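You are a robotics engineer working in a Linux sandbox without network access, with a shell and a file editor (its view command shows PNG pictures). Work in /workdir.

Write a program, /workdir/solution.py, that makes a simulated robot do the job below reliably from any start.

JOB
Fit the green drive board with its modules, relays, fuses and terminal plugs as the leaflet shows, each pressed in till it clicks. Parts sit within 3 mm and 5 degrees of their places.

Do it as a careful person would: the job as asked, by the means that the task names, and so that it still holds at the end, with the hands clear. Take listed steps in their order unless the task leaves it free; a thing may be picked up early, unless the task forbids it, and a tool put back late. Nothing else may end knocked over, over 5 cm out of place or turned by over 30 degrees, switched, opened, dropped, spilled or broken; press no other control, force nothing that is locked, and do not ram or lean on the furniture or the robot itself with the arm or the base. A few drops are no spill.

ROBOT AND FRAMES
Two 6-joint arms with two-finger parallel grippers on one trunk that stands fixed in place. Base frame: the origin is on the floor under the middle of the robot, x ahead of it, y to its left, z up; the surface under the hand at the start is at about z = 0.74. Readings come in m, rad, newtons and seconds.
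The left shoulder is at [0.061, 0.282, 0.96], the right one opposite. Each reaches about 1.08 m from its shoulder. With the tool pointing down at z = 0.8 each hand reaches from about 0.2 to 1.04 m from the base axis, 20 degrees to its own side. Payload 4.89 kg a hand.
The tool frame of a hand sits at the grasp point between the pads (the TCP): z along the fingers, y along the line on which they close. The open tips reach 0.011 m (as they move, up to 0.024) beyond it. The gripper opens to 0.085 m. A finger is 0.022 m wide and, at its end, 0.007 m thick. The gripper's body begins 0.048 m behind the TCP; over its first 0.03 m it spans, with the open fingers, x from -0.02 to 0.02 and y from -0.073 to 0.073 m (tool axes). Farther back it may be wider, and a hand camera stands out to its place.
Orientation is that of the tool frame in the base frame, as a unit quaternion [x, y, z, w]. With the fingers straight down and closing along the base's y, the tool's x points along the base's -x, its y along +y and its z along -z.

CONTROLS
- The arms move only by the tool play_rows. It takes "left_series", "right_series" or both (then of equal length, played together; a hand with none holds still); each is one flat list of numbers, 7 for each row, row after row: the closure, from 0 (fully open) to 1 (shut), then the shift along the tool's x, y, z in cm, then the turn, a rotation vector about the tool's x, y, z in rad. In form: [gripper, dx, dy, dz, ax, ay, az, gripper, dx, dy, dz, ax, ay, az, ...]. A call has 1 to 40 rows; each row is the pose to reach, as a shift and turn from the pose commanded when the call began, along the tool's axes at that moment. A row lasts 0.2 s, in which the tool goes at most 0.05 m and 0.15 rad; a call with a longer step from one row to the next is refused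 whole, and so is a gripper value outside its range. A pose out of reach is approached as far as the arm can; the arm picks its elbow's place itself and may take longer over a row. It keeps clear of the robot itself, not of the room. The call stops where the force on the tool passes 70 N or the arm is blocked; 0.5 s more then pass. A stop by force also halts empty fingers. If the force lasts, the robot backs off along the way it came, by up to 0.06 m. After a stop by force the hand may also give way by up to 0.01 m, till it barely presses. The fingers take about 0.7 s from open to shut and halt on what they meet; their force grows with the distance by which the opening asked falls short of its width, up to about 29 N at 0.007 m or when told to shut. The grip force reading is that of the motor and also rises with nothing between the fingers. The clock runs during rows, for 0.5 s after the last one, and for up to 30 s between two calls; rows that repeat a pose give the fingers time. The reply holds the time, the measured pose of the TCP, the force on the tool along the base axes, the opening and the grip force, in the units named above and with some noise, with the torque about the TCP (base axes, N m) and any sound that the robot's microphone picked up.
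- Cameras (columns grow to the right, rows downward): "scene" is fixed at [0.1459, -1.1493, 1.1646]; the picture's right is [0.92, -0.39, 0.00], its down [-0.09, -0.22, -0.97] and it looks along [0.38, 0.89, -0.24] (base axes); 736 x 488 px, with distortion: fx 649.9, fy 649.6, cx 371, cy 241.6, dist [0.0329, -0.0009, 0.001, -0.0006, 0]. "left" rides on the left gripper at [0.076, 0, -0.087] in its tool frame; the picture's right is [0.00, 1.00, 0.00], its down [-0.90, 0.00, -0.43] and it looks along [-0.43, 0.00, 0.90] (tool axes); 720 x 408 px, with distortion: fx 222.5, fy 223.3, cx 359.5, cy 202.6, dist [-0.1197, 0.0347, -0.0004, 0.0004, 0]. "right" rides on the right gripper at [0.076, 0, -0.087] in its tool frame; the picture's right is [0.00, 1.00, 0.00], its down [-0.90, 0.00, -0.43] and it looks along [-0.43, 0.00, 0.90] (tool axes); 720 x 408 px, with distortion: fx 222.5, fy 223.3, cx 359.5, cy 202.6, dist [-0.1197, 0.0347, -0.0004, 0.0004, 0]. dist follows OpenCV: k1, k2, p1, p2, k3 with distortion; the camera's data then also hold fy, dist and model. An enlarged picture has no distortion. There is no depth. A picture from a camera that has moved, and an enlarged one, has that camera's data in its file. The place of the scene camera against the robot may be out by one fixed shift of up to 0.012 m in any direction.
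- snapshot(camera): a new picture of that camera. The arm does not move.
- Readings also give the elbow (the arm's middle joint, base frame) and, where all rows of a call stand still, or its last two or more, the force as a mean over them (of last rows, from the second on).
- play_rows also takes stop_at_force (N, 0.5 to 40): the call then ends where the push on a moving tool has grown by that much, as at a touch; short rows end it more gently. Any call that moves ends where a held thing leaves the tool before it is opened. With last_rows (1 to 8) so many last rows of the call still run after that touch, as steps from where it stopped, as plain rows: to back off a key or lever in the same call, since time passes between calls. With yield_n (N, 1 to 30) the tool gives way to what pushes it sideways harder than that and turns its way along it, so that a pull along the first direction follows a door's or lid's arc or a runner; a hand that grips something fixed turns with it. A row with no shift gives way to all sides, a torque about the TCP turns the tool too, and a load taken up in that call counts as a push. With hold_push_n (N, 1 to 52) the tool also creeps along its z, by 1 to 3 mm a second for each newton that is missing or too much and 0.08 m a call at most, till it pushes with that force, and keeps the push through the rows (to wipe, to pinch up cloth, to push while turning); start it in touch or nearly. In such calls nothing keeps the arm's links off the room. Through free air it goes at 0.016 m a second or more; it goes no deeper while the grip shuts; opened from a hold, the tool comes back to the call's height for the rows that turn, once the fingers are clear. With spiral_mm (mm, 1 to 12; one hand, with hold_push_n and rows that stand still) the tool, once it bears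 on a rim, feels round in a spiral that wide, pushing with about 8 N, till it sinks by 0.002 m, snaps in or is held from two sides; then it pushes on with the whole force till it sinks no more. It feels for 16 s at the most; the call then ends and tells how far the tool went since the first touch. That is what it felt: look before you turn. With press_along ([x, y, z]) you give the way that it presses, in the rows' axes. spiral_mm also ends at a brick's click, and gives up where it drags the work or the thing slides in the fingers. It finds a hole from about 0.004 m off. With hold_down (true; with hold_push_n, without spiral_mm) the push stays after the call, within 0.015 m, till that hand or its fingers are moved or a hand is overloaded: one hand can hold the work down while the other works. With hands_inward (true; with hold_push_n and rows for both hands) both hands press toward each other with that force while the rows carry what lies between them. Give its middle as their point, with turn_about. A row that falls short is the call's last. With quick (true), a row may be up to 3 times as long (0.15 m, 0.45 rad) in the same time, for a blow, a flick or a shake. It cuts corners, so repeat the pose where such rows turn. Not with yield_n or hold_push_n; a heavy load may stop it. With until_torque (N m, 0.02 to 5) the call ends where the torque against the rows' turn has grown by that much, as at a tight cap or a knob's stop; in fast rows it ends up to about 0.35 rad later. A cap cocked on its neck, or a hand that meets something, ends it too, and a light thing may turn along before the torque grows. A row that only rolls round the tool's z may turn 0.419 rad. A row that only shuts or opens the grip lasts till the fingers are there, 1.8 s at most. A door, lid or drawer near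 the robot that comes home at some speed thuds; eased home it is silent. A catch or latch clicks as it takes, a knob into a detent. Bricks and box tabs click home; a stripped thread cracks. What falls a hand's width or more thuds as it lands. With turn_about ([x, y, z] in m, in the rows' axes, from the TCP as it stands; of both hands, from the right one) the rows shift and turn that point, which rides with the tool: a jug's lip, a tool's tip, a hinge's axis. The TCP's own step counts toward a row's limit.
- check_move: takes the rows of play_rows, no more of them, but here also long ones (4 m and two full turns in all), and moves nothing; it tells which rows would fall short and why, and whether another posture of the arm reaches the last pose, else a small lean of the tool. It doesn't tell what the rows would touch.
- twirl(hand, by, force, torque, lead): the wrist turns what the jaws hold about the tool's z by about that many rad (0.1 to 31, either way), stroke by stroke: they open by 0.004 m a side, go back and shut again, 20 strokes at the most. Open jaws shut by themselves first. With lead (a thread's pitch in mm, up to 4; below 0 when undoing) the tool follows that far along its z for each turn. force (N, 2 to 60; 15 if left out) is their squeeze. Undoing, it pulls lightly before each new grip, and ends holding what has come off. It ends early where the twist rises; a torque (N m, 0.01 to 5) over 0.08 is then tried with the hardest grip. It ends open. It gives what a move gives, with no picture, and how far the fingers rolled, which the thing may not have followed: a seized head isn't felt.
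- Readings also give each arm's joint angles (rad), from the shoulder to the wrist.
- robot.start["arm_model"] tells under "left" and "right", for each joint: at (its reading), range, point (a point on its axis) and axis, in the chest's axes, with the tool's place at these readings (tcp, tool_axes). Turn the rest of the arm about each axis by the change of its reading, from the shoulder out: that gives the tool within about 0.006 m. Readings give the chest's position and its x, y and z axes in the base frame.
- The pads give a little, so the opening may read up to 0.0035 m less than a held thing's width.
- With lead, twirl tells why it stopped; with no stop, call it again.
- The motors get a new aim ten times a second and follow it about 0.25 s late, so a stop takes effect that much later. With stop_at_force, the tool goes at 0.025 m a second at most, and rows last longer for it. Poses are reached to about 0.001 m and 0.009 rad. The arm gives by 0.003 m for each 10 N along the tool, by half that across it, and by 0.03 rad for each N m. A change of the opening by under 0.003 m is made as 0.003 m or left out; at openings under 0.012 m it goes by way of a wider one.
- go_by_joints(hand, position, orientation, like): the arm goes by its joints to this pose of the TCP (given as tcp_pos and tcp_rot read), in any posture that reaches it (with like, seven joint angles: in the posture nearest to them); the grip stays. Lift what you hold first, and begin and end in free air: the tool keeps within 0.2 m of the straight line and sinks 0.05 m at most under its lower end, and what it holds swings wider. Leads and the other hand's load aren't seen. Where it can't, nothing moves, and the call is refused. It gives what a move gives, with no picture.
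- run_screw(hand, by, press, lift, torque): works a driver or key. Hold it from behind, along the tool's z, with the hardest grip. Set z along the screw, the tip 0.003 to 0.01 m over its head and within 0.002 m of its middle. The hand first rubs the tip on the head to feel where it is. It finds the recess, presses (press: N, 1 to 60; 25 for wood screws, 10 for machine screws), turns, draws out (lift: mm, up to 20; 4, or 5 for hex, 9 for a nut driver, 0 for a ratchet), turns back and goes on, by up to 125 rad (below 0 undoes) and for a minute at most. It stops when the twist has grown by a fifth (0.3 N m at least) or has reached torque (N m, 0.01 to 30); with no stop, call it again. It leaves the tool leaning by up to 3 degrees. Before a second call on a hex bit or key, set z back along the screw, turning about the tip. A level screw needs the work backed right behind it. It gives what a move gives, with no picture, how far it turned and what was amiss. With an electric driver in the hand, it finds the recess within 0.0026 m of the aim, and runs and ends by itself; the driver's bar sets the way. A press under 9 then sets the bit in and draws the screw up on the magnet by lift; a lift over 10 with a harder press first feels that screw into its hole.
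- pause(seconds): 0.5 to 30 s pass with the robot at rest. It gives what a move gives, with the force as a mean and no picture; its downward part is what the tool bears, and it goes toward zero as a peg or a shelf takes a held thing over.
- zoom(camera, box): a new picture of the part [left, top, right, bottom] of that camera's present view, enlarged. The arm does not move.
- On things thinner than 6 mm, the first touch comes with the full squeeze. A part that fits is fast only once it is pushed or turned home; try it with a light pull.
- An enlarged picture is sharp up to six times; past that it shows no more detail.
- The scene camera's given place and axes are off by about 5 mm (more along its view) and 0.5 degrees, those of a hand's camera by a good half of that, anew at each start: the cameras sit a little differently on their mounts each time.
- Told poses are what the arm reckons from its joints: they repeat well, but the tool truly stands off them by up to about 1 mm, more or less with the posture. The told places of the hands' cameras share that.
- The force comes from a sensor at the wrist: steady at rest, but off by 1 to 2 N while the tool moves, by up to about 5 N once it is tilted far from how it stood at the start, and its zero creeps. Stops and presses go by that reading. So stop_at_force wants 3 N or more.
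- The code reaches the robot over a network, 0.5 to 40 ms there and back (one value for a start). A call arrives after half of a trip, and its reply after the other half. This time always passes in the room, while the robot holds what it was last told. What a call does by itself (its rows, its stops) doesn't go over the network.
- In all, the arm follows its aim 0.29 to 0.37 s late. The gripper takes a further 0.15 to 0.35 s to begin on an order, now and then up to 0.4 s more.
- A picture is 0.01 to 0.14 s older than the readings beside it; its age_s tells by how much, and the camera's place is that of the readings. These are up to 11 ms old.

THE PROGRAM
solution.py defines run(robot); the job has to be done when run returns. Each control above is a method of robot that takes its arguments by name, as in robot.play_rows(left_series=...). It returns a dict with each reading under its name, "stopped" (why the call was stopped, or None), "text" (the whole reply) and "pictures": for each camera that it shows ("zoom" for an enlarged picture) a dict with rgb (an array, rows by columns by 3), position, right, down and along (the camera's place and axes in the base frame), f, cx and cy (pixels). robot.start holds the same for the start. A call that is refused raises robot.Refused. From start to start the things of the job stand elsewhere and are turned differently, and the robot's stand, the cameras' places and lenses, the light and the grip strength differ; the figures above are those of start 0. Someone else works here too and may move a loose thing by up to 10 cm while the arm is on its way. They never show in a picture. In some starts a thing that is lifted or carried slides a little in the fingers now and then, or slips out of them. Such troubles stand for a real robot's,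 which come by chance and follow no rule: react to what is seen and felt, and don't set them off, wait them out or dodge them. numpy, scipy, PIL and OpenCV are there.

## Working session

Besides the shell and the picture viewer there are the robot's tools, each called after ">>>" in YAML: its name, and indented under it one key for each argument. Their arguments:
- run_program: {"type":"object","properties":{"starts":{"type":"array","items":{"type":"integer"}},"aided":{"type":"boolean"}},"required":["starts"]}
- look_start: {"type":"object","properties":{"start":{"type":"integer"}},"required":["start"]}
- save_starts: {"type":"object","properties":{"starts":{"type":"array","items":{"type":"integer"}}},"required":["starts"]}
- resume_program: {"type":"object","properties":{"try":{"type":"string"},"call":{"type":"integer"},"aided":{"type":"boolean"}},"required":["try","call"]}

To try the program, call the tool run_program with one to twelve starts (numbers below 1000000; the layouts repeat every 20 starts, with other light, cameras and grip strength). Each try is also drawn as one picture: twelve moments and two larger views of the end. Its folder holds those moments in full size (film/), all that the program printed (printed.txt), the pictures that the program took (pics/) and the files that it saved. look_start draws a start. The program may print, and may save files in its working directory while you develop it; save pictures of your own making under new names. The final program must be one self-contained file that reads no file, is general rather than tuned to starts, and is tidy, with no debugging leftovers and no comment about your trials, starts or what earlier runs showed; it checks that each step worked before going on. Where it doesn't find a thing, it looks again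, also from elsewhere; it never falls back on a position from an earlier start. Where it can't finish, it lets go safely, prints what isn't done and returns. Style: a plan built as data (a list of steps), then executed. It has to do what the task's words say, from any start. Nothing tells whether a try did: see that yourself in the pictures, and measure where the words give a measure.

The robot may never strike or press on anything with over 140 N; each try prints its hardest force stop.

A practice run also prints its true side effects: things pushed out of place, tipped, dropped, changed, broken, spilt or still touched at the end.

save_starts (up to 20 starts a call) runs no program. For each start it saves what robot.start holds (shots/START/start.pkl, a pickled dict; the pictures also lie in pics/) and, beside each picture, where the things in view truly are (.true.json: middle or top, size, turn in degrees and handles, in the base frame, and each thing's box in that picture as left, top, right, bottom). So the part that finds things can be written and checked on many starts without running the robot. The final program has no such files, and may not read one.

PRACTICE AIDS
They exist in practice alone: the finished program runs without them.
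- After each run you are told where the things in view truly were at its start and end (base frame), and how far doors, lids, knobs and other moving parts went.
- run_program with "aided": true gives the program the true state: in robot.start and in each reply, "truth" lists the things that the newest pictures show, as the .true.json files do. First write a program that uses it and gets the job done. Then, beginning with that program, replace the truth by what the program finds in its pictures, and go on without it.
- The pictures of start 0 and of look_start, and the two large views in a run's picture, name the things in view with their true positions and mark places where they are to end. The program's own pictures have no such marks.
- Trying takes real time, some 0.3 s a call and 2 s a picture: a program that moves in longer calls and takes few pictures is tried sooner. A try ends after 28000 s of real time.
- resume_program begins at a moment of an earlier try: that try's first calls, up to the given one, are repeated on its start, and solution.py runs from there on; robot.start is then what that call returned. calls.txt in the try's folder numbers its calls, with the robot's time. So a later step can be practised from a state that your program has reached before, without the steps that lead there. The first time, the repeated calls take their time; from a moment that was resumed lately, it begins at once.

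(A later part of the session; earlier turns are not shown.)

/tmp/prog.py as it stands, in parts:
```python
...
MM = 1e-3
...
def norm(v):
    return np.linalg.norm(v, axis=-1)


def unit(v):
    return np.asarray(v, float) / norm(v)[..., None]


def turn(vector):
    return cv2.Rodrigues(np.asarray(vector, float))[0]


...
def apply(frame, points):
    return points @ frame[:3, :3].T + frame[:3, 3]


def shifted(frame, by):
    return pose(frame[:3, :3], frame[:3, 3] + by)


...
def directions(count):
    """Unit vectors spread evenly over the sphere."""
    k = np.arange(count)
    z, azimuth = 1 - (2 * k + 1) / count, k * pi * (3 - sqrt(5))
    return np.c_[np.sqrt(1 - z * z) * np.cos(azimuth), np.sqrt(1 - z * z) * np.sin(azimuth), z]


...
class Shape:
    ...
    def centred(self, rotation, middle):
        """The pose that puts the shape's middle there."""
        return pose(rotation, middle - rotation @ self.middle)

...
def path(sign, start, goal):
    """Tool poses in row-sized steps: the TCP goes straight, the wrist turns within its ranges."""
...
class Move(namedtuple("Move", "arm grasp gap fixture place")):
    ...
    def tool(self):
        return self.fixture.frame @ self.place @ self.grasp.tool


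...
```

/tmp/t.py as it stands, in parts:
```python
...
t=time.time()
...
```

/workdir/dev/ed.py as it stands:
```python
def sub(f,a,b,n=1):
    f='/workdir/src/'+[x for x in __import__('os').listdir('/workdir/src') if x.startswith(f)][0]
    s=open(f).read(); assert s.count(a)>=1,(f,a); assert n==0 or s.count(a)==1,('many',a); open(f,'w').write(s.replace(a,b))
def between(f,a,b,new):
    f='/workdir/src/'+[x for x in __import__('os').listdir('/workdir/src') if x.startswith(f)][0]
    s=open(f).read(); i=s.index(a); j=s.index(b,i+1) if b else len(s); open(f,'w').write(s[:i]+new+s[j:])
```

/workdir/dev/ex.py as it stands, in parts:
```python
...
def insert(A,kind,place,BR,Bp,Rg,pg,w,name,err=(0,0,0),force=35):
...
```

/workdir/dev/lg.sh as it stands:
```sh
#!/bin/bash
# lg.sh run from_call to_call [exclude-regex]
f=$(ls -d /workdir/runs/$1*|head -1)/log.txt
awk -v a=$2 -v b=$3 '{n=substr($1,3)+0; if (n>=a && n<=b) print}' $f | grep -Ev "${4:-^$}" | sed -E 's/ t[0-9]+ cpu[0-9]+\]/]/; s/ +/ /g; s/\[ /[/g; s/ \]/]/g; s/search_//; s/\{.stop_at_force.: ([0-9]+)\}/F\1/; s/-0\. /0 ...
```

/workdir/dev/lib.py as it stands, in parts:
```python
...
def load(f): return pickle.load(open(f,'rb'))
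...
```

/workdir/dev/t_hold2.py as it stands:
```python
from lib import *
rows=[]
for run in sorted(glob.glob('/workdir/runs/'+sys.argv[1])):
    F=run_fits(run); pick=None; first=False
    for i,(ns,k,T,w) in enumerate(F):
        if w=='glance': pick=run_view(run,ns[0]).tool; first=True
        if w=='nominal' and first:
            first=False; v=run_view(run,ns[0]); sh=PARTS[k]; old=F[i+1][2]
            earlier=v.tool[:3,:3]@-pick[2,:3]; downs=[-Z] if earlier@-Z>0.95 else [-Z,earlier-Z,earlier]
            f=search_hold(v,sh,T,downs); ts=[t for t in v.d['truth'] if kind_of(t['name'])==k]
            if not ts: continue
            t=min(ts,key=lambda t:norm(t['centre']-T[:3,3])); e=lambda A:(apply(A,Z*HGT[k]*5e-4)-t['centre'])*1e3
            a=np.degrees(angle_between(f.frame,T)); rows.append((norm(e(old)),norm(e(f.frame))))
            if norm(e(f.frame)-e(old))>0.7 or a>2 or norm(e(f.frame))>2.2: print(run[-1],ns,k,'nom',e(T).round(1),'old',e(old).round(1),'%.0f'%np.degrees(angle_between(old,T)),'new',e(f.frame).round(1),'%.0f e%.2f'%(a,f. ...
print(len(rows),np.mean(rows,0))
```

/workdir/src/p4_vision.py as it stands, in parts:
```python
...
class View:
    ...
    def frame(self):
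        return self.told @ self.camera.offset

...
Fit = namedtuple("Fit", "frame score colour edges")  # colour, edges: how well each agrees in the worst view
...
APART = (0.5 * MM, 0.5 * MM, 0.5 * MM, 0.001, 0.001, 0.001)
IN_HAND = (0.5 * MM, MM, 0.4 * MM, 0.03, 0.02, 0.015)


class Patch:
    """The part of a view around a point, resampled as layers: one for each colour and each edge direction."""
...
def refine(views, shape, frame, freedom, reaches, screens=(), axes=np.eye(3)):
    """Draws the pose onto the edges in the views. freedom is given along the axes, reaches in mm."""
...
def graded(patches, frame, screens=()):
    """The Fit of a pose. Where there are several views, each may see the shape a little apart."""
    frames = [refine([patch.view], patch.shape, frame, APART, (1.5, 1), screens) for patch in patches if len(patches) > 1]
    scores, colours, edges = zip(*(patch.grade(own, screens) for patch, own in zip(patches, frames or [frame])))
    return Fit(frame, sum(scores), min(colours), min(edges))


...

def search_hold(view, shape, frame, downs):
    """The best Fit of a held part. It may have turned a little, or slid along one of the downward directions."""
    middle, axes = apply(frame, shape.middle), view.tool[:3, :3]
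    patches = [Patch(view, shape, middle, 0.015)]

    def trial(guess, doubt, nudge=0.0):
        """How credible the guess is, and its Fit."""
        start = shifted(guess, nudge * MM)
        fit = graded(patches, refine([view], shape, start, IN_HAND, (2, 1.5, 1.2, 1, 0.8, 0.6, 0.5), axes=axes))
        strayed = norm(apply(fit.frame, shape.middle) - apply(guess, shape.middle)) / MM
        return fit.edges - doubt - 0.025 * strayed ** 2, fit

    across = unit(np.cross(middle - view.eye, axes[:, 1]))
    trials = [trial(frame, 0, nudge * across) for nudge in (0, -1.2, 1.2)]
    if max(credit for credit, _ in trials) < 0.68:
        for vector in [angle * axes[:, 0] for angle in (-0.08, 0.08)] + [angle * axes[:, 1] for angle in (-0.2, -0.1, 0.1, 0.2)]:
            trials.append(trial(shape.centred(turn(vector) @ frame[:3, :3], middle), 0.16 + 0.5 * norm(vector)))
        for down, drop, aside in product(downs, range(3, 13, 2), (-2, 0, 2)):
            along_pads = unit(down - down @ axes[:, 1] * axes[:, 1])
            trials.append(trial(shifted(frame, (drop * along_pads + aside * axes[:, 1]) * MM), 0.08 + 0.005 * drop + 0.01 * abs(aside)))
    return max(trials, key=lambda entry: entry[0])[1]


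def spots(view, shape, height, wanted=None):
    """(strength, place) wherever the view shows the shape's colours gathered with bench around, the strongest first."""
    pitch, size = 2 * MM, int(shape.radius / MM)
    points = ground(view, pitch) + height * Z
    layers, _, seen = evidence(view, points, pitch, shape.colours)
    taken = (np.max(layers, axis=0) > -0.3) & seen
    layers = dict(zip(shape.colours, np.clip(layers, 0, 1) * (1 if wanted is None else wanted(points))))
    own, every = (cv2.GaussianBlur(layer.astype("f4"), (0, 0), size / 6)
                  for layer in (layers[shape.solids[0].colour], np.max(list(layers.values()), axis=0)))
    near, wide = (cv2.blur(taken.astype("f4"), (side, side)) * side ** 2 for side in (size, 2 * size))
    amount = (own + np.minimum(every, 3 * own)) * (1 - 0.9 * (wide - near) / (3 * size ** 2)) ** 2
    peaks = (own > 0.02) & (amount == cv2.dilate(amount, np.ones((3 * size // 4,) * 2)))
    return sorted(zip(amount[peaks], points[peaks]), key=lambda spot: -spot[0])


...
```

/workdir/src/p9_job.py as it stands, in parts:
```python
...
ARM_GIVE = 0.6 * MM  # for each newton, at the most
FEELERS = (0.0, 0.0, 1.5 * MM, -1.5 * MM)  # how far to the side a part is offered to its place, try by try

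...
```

```bash
cd /workdir/dev; python3 - <<'EOF'
from ed import *
between('p4','def search_hold(','def spots(','''def search_hold(view, shape, frame, downs):
    """The best Fit of a held part. It may have turned a little, or slid along one of the downward directions."""
    middle, (x, y, _) = apply(frame, shape.middle), view.tool[:3, :3].T
    patches = [Patch(view, shape, middle, 0.015)]

    def trial(guess, doubt, nudge=0.0, freedom=IN_HAND, axes=view.tool[:3, :3]):
        """How credible the guess is, and its Fit."""
        found = refine([view], shape, shifted(guess, nudge), freedom, (2, 1.5, 1.2, 1, 0.8, 0.6, 0.5), axes=axes)
        strayed = (apply(found, shape.middle) - apply(guess, shape.middle)) @ axes / freedom[:3]
        fit = graded(patches, found)
        return fit.edges - doubt - 0.006 * strayed @ strayed, fit

    across = unit(np.cross(middle - view.eye, y))
    trials = [trial(frame, 0, nudge * MM * across) for nudge in (0, -1.2, 1.2)]
    if max(credit for credit, _ in trials) < 0.72:
        for vector in (-0.08 * x, 0.08 * x, -0.2 * y, -0.1 * y, 0.1 * y, 0.2 * y):
            trials.append(trial(shape.centred(turn(vector) @ frame[:3, :3], middle), 0.18 + 0.5 * norm(vector)))
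        for down, drop, aside in product(downs, range(4, 13, 2), (-2, 0, 2)):
            way = unit(down - down @ y * y)
            trials.append(trial(shifted(frame, (drop * way + aside * y) * MM), 0.05 + 0.008 * drop + 0.01 * abs(aside),
                                freedom=SLID, axes=np.c_[np.cross(y, way), y, way]))
    return max(trials, key=lambda entry: entry[0])[1]


''')
sub('p4','IN_HAND = (0.5 * MM, MM, 0.4 * MM, 0.03, 0.02, 0.015)\n','IN_HAND = (0.5 * MM, MM, 0.45 * MM, 0.03, 0.02, 0.015)\nSLID = (0.4 * MM, MM, 1.2 * MM, 0.03, 0.02, 0.015)\n')
sub('p9','FEELERS = (0.0, 0.0, 1.5 * MM, -1.5 * MM)','FEELERS = (0.0, 0.0, -1.4 * MM, 1.4 * MM)')
EOF
python3 t_hold2.py '016_*[01]' & python3 t_hold2.py '016_*[23]'; wait
```

```text
2 [54] bridge nom [-0.7 -0.1  3.6] old [-0.4 -0.1  1.4] 0 new [-0.8 -0.1  0.4] 0 e0.82 true tilt 0
2 [61] bridge nom [-0.3  0.2  7.4] old [-0.5  0.1  1.4] 0 new [-0.3  0.1  2.3] 0 e0.72 true tilt 2
2 [135] orange plug nom [ 0.2 -0.5  0.6] old [-0.  -0.4  0.6] 0 new [ 0.  -0.1  1.4] 0 e0.75 true tilt 0
3 [20] controller nom [ 0.4 -0.4  0.3] old [ 0.4 -0.6  0.4] 0 new [-0.1 -0.7  0.8] 0 e0.81 true tilt 0
3 [175] green plug nom [-0.  -0.4 -0.7] old [ 0.2  3.6 -0.7] 0 new [ 0.3 -0.1  0.5] 0 e0.54 true tilt 0
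3 [187] green plug nom [-1.1  0.5 -0.7] old [-3.1  1.1 -0.6] 0 new [-1.4  1.1  0.6] 0 e0.51 true tilt 0
47 [1.1724 1.1346]
0 [56] radio nom [-0.8  0.7 -0.6] old [-0.9  0.3 -0.6] 0 new [-1.5  0.4  0.1] 0 e0.61 true tilt 3
0 [111] pink fuse nom [ 0.5  0.5 -1.4] old [ 0.5  0.7 -3.4] 0 new [-0.3  0.4 -1.6] 0 e0.68 true tilt 1
0 [123] yellow fuse nom [-2.4  0.4 -0.6] old [-2.3  0.4 -0.3] 0 new [-2.3  0.4 -0.3] 0 e0.64 true tilt 1
0 [135] yellow fuse nom [ 0.1  0.5 -0.5] old [ 0.1  0.4 -0.5] 0 new [0.3 0.4 0.6] 0 e0.74 true tilt 1
0 [156] yellow fuse nom [-0.6 -0.   0.1] old [-0.6  0.1  0.1] 11 new [-0.4  0.1  1.3] 0 e0.69 true tilt 6
0 [168] yellow fuse nom [ 0.1 -0.2  0.1] old [0.1 0.1 0.1] 0 new [3.9 0.1 0.1] 0 e0.76 true tilt 1
0 [209] green plug nom [-0.8  0.9  0.1] old [-0.7  0.9  0.2] 0 new [-0.6  0.7  1.2] 0 e0.68 true tilt 1
1 [72] relay nom [-0.9  0.4 -1.6] old [ 0.3 -0.3 -3.1] 0 new [-0.1 -0.4 -1.1] 0 e0.72 true tilt 0
1 [95] relay nom [-1.2 -0.8 -0.3] old [-1.1 -0.1 -0.3] 0 new [-0.4 -0.2 -0.9] 0 e0.70 true tilt 0
1 [102] pink fuse nom [-0.5  0.1 -1.9] old [-0.6 -0.1 -1.9] 6 new [-0.6 -0.1 -1.9] 6 e0.73 true tilt 0
1 [114] pink fuse nom [-1.2  0.7 -1.1] old [-1.1  0.7 -1.1] 6 new [-0.2  0.7 -0.8] 0 e0.69 true tilt 0
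53 [1.0637 1.083 ]
```

```bash
cd /workdir/dev; python3 - <<'EOF'
from ed import *
sub('p4','''            trials.append(trial(shifted(frame, (drop * way + aside * y) * MM), 0.05 + 0.008 * drop + 0.01 * abs(aside),
                                freedom=SLID, axes=np.c_[np.cross(y, way), y, way]))
''','''            doubt = 0.05 + 0.008 * drop + 0.01 * abs(aside) + 0.1 * (abs(way @ across) < 0.45)
            trials.append(trial(shifted(frame, (drop * way + aside * y) * MM), doubt, 0, SLID, np.c_[np.cross(y, way), y, way]))
''')
EOF
W=150 ./lg.sh 016_start2 141 182 'rows|track|hold|measure' | grep -v glance | cut -c1-130 | head -60;  echo; W=150 ./lg.sh 016_start3 74 112 'rows|track|hold|measure' | grep -v glance | cut -c1-130 | head -50
```

```text
[c146 v43] set_down True bench goal [736.601 318.03 767.5]
[c149 v44] inspect near [44] radio s993 c0.81 e0.82 p=[739.5 324.1 740] up=[0 0 1] yaw=-120
[c151 v45] inspect near [44, 45] radio s2076 c0.68 e0.73 p=[739.7 324.2 740] up=[0 0 1] yaw=-120
[c151 v45] inspect bench [44, 45] radio s2076 c0.69 e0.74 p=[739.7 324.2 740] up=[0 0 1] yaw=-120
[c151 v45] find radio p=[739.7 324.2 740] up=[0 0 1] yaw=-120
[c151 v45] first_move left -> board p=[44 -46 18.5] up=[0 0 1] yaw=0 | w24.0 gap12.0 tip[0 0.4 4.1] z[0 0 -1]
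[c166 v48] press radio module True ========= goal [579.542 1.156 786.8]
[c172 v50] sightings bench [5] bridge s-192 c0.04 e0.18 p=[574.9 -346.4 761.8] up=[0.93 0 -0.36] yaw=133
[c172 v50] sightings bench [3] bridge s767 c0.56 e0.32 p=[354.1 -93.6 740] up=[0 0 1] yaw=27
[c172 v50] sightings bench [3] bridge s1179 c0.57 e0.41 p=[404.4 346.7 740] up=[0 0 1] yaw=117
[c172 v50] sightings bench [4] bridge s-232 c-0.06 e0.20 p=[700.6 -201.4 761.8] up=[0.93 0 -0.36] yaw=-20
[c172 v50] sightings bench [4] bridge s-79 c-0.02 e0.26 p=[710.9 -120.6 761.8] up=[-0.93 0 -0.36] yaw=95
[c172 v50] sightings bench [1] bridge s365 c0.00 e0.73 p=[896.1 -256.4 758.4] up=[0 -0.98 -0.21] yaw=-61
[c172 v50] sightings bench [1] bridge s117 c-0.01 e0.36 p=[943.5 -266.6 758.1] up=[0 0.99 -0.15] yaw=122
[c172 v50] sightings bench [1] bridge s49 c0.02 e0.31 p=[998.5 -188.3 761.6] up=[0 0.86 -0.51] yaw=75
[c174 v51] inspect near [51] bridge s1237 c0.60 e0.44 p=[405.9 345.5 740] up=[0 0 1] yaw=116
[c174 v51] sightings bench [51] bridge s2278 c0.69 e0.72 p=[405.3 346.8 740] up=[0 0 1] yaw=116
[c176 v52] inspect near [51, 52] bridge s5182 c0.56 e0.68 p=[405.6 346.9 740] up=[0 0 1] yaw=115
[c176 v52] inspect bench [51, 52] bridge s5191 c0.56 e0.68 p=[405.6 346.9 740] up=[0 0 1] yaw=115
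[c176 v52] find bridge p=[405.6 346.9 740] up=[0 0 1] yaw=115
[c176 v52] first_move left -> board p=[-75 2 18.5] up=[0 0 1] yaw=0 | w26.0 gap12.0 tip[0 2.4 10.7] z[0 0 -1]

[c75 v24] inspect near [24] converter s1241 c0.80 e0.66 p=[606.6 -285.8 740] up=[0 0 1] yaw=43
[c77 v25] inspect near [24, 25] converter s2166 c0.73 e0.56 p=[607.2 -286 740] up=[0 0 1] yaw=43
[c77 v25] inspect bench [24, 25] converter s2162 c0.73 e0.55 p=[607.2 -286 740] up=[0 0 1] yaw=43
[c77 v25] inspect anyhow [24, 25] converter s2412 c0.72 e0.63 p=[607 -285.8 741.5] up=[-0.02 -0.02 1] yaw=43
[c77 v25] find converter p=[607 -285.8 740.4] up=[-0.02 -0.02 1] yaw=43
[c77 v25] first_move right -> board p=[-5 -46 18.5] up=[0 0 1] yaw=0 | w22.0 gap12.0 tip[1.2 0 2.5] z[0 0 -1]
[c92 v28] press converter module True ========= goal [580.047 -189.68 785.008]
[c98 v30] sightings bench [3] radio s771 c0.50 e0.58 p=[405.2 92.8 753.9] up=[0.96 0 -0.28] yaw=-29
[c98 v30] sightings bench [1] radio s179 c0.36 e0.27 p=[707.8 141.8 745.9] up=[0.82 0 0.57] yaw=-140
[c98 v30] sightings bench [2] radio s283 c0.38 e0.32 p=[619.7 39.9 740] up=[0 0 1] yaw=82
[c98 v30] sightings bench [4] radio s206 c0.48 e0.21 p=[676.5 -277.9 740] up=[0 0 1] yaw=-164
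[c98 v30] sightings bench [5] radio s367 c0.44 e0.39 p=[601.5 -290.6 740] up=[0 0 1] yaw=131
[c98 v30] sightings bench [5] radio s268 c0.39 e0.31 p=[620.4 68.6 745.9] up=[-0.82 0 0.57] yaw=-98
[c98 v30] sightings bench [4] radio s81 c0.18 e0.29 p=[769.5 20.8 750.4] up=[0 0.93 0.37] yaw=-162
[c98 v30] sightings bench [3] radio s240 c0.66 e0.30 p=[692 -315.4 750.4] up=[0 0.93 0.37] yaw=-177
[c101 v31] inspect near [31] radio s1220 c0.65 e0.78 p=[405.7 93.3 753.9] up=[0.96 0 -0.28] yaw=-29
[c103 v32] inspect near [31, 32] radio s2201 c0.67 e0.72 p=[405.8 93.1 754] up=[0.96 0 -0.28] yaw=-28
[c103 v32] inspect bench [31, 32] radio s2194 c0.66 e0.72 p=[405.8 93.1 754] up=[0.96 0 -0.28] yaw=-28
[c103 v32] find radio p=[405.8 93.1 754] up=[0.96 0 -0.28] yaw=-28
[c103 v32] first_move left -> bench p=[396.2 90 745.9] up=[0.82 0 0.57] yaw=160 | w28.0 gap12.0 tip[-4.1 0 6.4] z[-0.97 0 -0.26]
```

```bash
cd /workdir; cat > dev/lv.sh <<'EOF'
#!/bin/bash
# lv.sh RUN vfrom vto include-regex
awk -v a=$2 -v b=$3 '{v=substr($2,2)+0; if(v>=a&&v<=b)print}' /workdir/runs/$1/log.txt | grep -E "${4:-.}" | sed -E 's/ t[0-9]+ cpu[0-9]+//; s/ +/ /g; s/\[ /[/g; s/\. / /g; s/\.\]/]/g; s/ \]/]/g' | cut -c1-${W:-130}
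EOF
chmod +x dev/lv.sh; dev/lv.sh 016_start2 141 143 'sightings'; dev/lv.sh 016_start2 144 180 'inspect|RAISED|find ' | grep -v 'bench \[' ; echo; dev/lv.sh 016_start3 60 110 'sightings bench \[.\] relay|RAISED|find '; python3 - <<'EOF'
import sys; sys.path.insert(0,'/workdir/dev')
from lib import *
for r,k in (('2','green'),('3','relay')):
    print({(t['name'],tuple(t['centre'])) for n in range(1,7) for t in load(f'/workdir/runs/016_start{r}/v{n:03d}.pkl')['truth'] if k in t['name']})
EOF
```

```text
[c529 v143] sightings search_bench [117] green plug s467 c0.97 e0.48 p=[769.1 184.7 748.6] up=[1 -0 0] yaw=-122
[c529 v143] sightings search_bench [121] green plug s677 c0.86 e0.53 p=[533.5 -153.6 747.5] up=[-0 -1 0] yaw=125
[c529 v143] sightings search_bench [118] green plug s-26 c0.03 e0.25 p=[544.7 432.2 765.6] up=[-0 -0 -1] yaw=-79
[c529 v143] sightings search_bench [122] green plug s427 c0.70 e0.34 p=[684 156 748.6] up=[-1 -0 -0] yaw=-178
[c529 v143] sightings search_bench [119] green plug s15 c0.05 e0.28 p=[688.9 -65.2 747.5] up=[0 1 -0] yaw=180
[c529 v143] sightings search_bench [118] green plug s111 c0.20 e0.29 p=[698 -50.4 747.5] up=[0 1 -0] yaw=-91
[c529 v143] sightings search_bench [122] green plug s42 c0.05 e0.31 p=[566.4 160.8 747.5] up=[0 -1 -0] yaw=176
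[c529 v143] sightings search_bench [121] green plug s93 c-0.00 e0.52 p=[934.6 258.6 740] up=[-0 0 1] yaw=-95
[c532 v144] inspect search_near [144] green plug s531 c0.94 e0.42 p=[534.7 -154 747.5] up=[-0 -1 0] yaw=124
[c534 v145] inspect search_near [144, 145] green plug s1356 c0.83 e0.26 p=[534.5 -153.1 747.5] up=[0 -1 -0] yaw=124
[c534 v145] inspect search_anyhow [144, 145] green plug s1462 c0.82 e0.53 p=[534 -154.2 749.8] up=[-0.01 -1 -0.02] yaw=124
[c534 v145] inspect RAISED Unseen no loose part of its shape is there
[c537 v146] inspect search_near [146] green plug s366 c0.96 e0.27 p=[769.1 188.5 748.6] up=[1 -0 0] yaw=-174
[c539 v147] inspect search_near [146, 147] green plug s1288 c0.89 e0.53 p=[769.4 185.9 747.5] up=[0 1 -0] yaw=88
[c539 v147] inspect search_anyhow [146, 147] green plug s1353 c0.89 e0.58 p=[769.2 185.7 748.1] up=[-0.01 -1 0] yaw=-92
[c539 v147] find green plug p=[769.4 185.9 747.5] up=[0 1 -0] yaw=88
[c557 v151] inspect search_near [151] green plug s579 c0.96 e0.53 p=[746.9 195.3 747.5] up=[0 1 0] yaw=140
[c559 v152] inspect search_near [151, 152] green plug s1274 c0.84 e0.47 p=[746.9 195.2 747.5] up=[-0 1 -0] yaw=140
[c559 v152] inspect search_anyhow [151, 152] green plug s1379 c0.86 e0.51 p=[746.7 195.1 748.5] up=[0.01 -1 -0] yaw=-40
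[c559 v152] find green plug p=[746.9 195.2 747.5] up=[-0 1 -0] yaw=140
[c577 v156] inspect search_near [156] green plug s552 c0.70 e0.81 p=[739.3 235.2 740] up=[0 -0 1] yaw=-180
[c579 v157] inspect search_near [156, 157] green plug s1107 c0.73 e0.61 p=[739.6 235.1 740] up=[-0 -0 1] yaw=-179
[c579 v157] find green plug p=[739.6 235.1 740] up=[-0 -0 1] yaw=-179
[c602 v163] inspect search_near [163] green plug s8 c-0.00 e0.32 p=[689.7 151.1 748.6] up=[-1 -0 -0] yaw=165
[c604 v164] inspect search_near [163, 164] green plug s-58 c-0.02 e0.00 p=[560.6 53.3 748.6] up=[-1 0 -0] yaw=-135
[c604 v164] inspect search_anyhow [163, 164] green plug s400 c0.36 e0.31 p=[573 87.6 749.8] up=[-0.07 0.69 0.72] yaw=-0
[c604 v164] inspect RAISED Unseen no loose part of its shape is there
[c606 v165] inspect search_near [165] green plug s45 c0.02 e0.71 p=[696.7 -52.8 747.5] up=[0 1 -0] yaw=-90
[c608 v166] inspect search_near [165, 166] green plug s0 c0.00 e0.00 p=[669.6 141.4 748.6] up=[1 0 -0] yaw=26
[c608 v166] inspect search_anyhow [165, 166] green plug s384 c0.81 e0.22 p=[682.5 140 766.9] up=[0.48 0.85 -0.22] yaw=-68
[c608 v166] inspect RAISED Unseen no loose part of its shape is there
[c610 v167] inspect search_near [167] green plug s-198 c0.00 e0.08 p=[932.5 250.2 740] up=[-0 0 1] yaw=-90
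[c610 v167] inspect RAISED Unseen nothing of its colour is there
[c612 v168] inspect search_near [168] green plug s62 c-0.01 e0.62 p=[564.4 154.3 747.5] up=[0 -1 -0] yaw=179
[c614 v169] inspect search_near [168, 169] green plug s33 c-0.02 e0.40 p=[691.4 151.5 748.6] up=[-1 0 0] yaw=-100
[c614 v169] inspect search_anyhow [168, 169] green plug s32 c0.04 e0.09 p=[696.1 123.7 756.5] up=[0.74 -0.54 -0.4] yaw=122
[c614 v169] inspect RAISED Unseen no loose part of its shape is there
[c616 v170] inspect search_near [170] green plug s36 c0.02 e0.48 p=[688.9 -61.6 747.5] up=[0 1 -0] yaw=-172
[c618 v171] inspect search_near [170, 171] green plug s-32 c-0.00 e0.00 p=[671 145.2 748.6] up=[-1 0 0] yaw=-129
[c618 v171] inspect search_anyhow [170, 171] green plug s696 c0.72 e0.34 p=[666.6 125.5 763.5] up=[0.98 0.08 -0.16] yaw=-180
[c618 v171] inspect RAISED Unseen no loose part of its shape is there
[c620 v172] inspect search_near [172] green plug s-82 c-0.05 e0.20 p=[544.5 432.7 765.6] up=[-0 -0 -1] yaw=-84
[c620 v172] inspect RAISED Unseen nothing of its colour is there

[c241 v69] find bridge p=[619.3 -464 740] up=[0 0 1] yaw=-170
[c269 v76] find relay p=[621.5 71 753] up=[1 -0 -0] yaw=-176
[c289 v81] inspect RAISED Unseen no loose part of its shape is there
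[c293 v83] find relay p=[659 -282.7 753] up=[1 -0 -0] yaw=-50
[c314 v88] find relay p=[620.5 -290.2 740] up=[-0 -0 1] yaw=-80
[c342 v95] inspect RAISED Unseen no loose part of its shape is there
[c347 v97] inspect RAISED Unseen no loose part of its shape is there
[c351 v99] inspect RAISED Unseen no loose part of its shape is there
[c356 v101] inspect RAISED Unseen no loose part of its shape is there
[c360 v103] inspect RAISED Unseen no loose part of its shape is there
{('green terminal plug', (0.524, -0.161, 0.747)), ('green terminal plug', (0.782, 0.185, 0.747)), ('green axle collar', (0.545, 0.43, 0.749))}
{('grey relay', (0.619, 0.055, 0.753)), ('grey relay', (0.675, -0.279, 0.753))}
```

```bash
cd /workdir; ls; ls src dev; wc -l src/*; ls runs | tail -20
```

```text
dev
pics
runs
shots
solution.py
src
start0
dev:
__pycache__
base.py
board.pkl
build.py
bundle.py
cal_board.py
colours.pkl
colplot.py
colstat.py
colstat2.py
debug.py
deltas.pkl
deltas_old.pkl
ed.py
ex.py
face.py
fing.py
fit_board.py
fit_parts.py
kin.py
lg.sh
lib.py
lv.sh
mk_surveys.py
models.py
mont.py
perview.py
pv2.py
rect.py
rough.py
show.py
sift_cal.py
sm.py
surveys.pkl
t_bias.py
t_c.py
t_c2.py
t_c3.py
t_cal2.py
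t_deck.py
t_deck2.py
t_fuse.py
t_fuse2.py
t_gl.py
t_gl2.py
t_grasp.py
t_h2.py
t_hints.py
t_hold.py
t_hold0.py
t_hold2.py
t_map.py
t_pairs.py
t_parts.py
t_sil.py
t_sock.py
t_spots.py
t_stand.py
t_survey.py
t_tall.py
t_told.py
t_z.py
vis.py
x_small.py
x_touch.py

src:
p1_geometry.py
p2_models.py
p3_robot_model.py
p4_vision.py
p5_map.py
p6_grasps.py
p7_arm.py
p8_planning.py
p9_job.py
  244 src/p1_geometry.py
  100 src/p2_models.py
   99 src/p3_robot_model.py
  399 src/p4_vision.py
  103 src/p5_map.py
   64 src/p6_grasps.py
  160 src/p7_arm.py
  143 src/p8_planning.py
  486 src/p9_job.py
 1798 total
006_start6
006_start9
007_start8
008_start8
009_start8
010_start8
011_start8
012_start3
013_start0
013_start1
013_start2
013_start3
014_start0
014_start2
014_start3
015_start3
016_start0
016_start1
016_start2
016_start3
```

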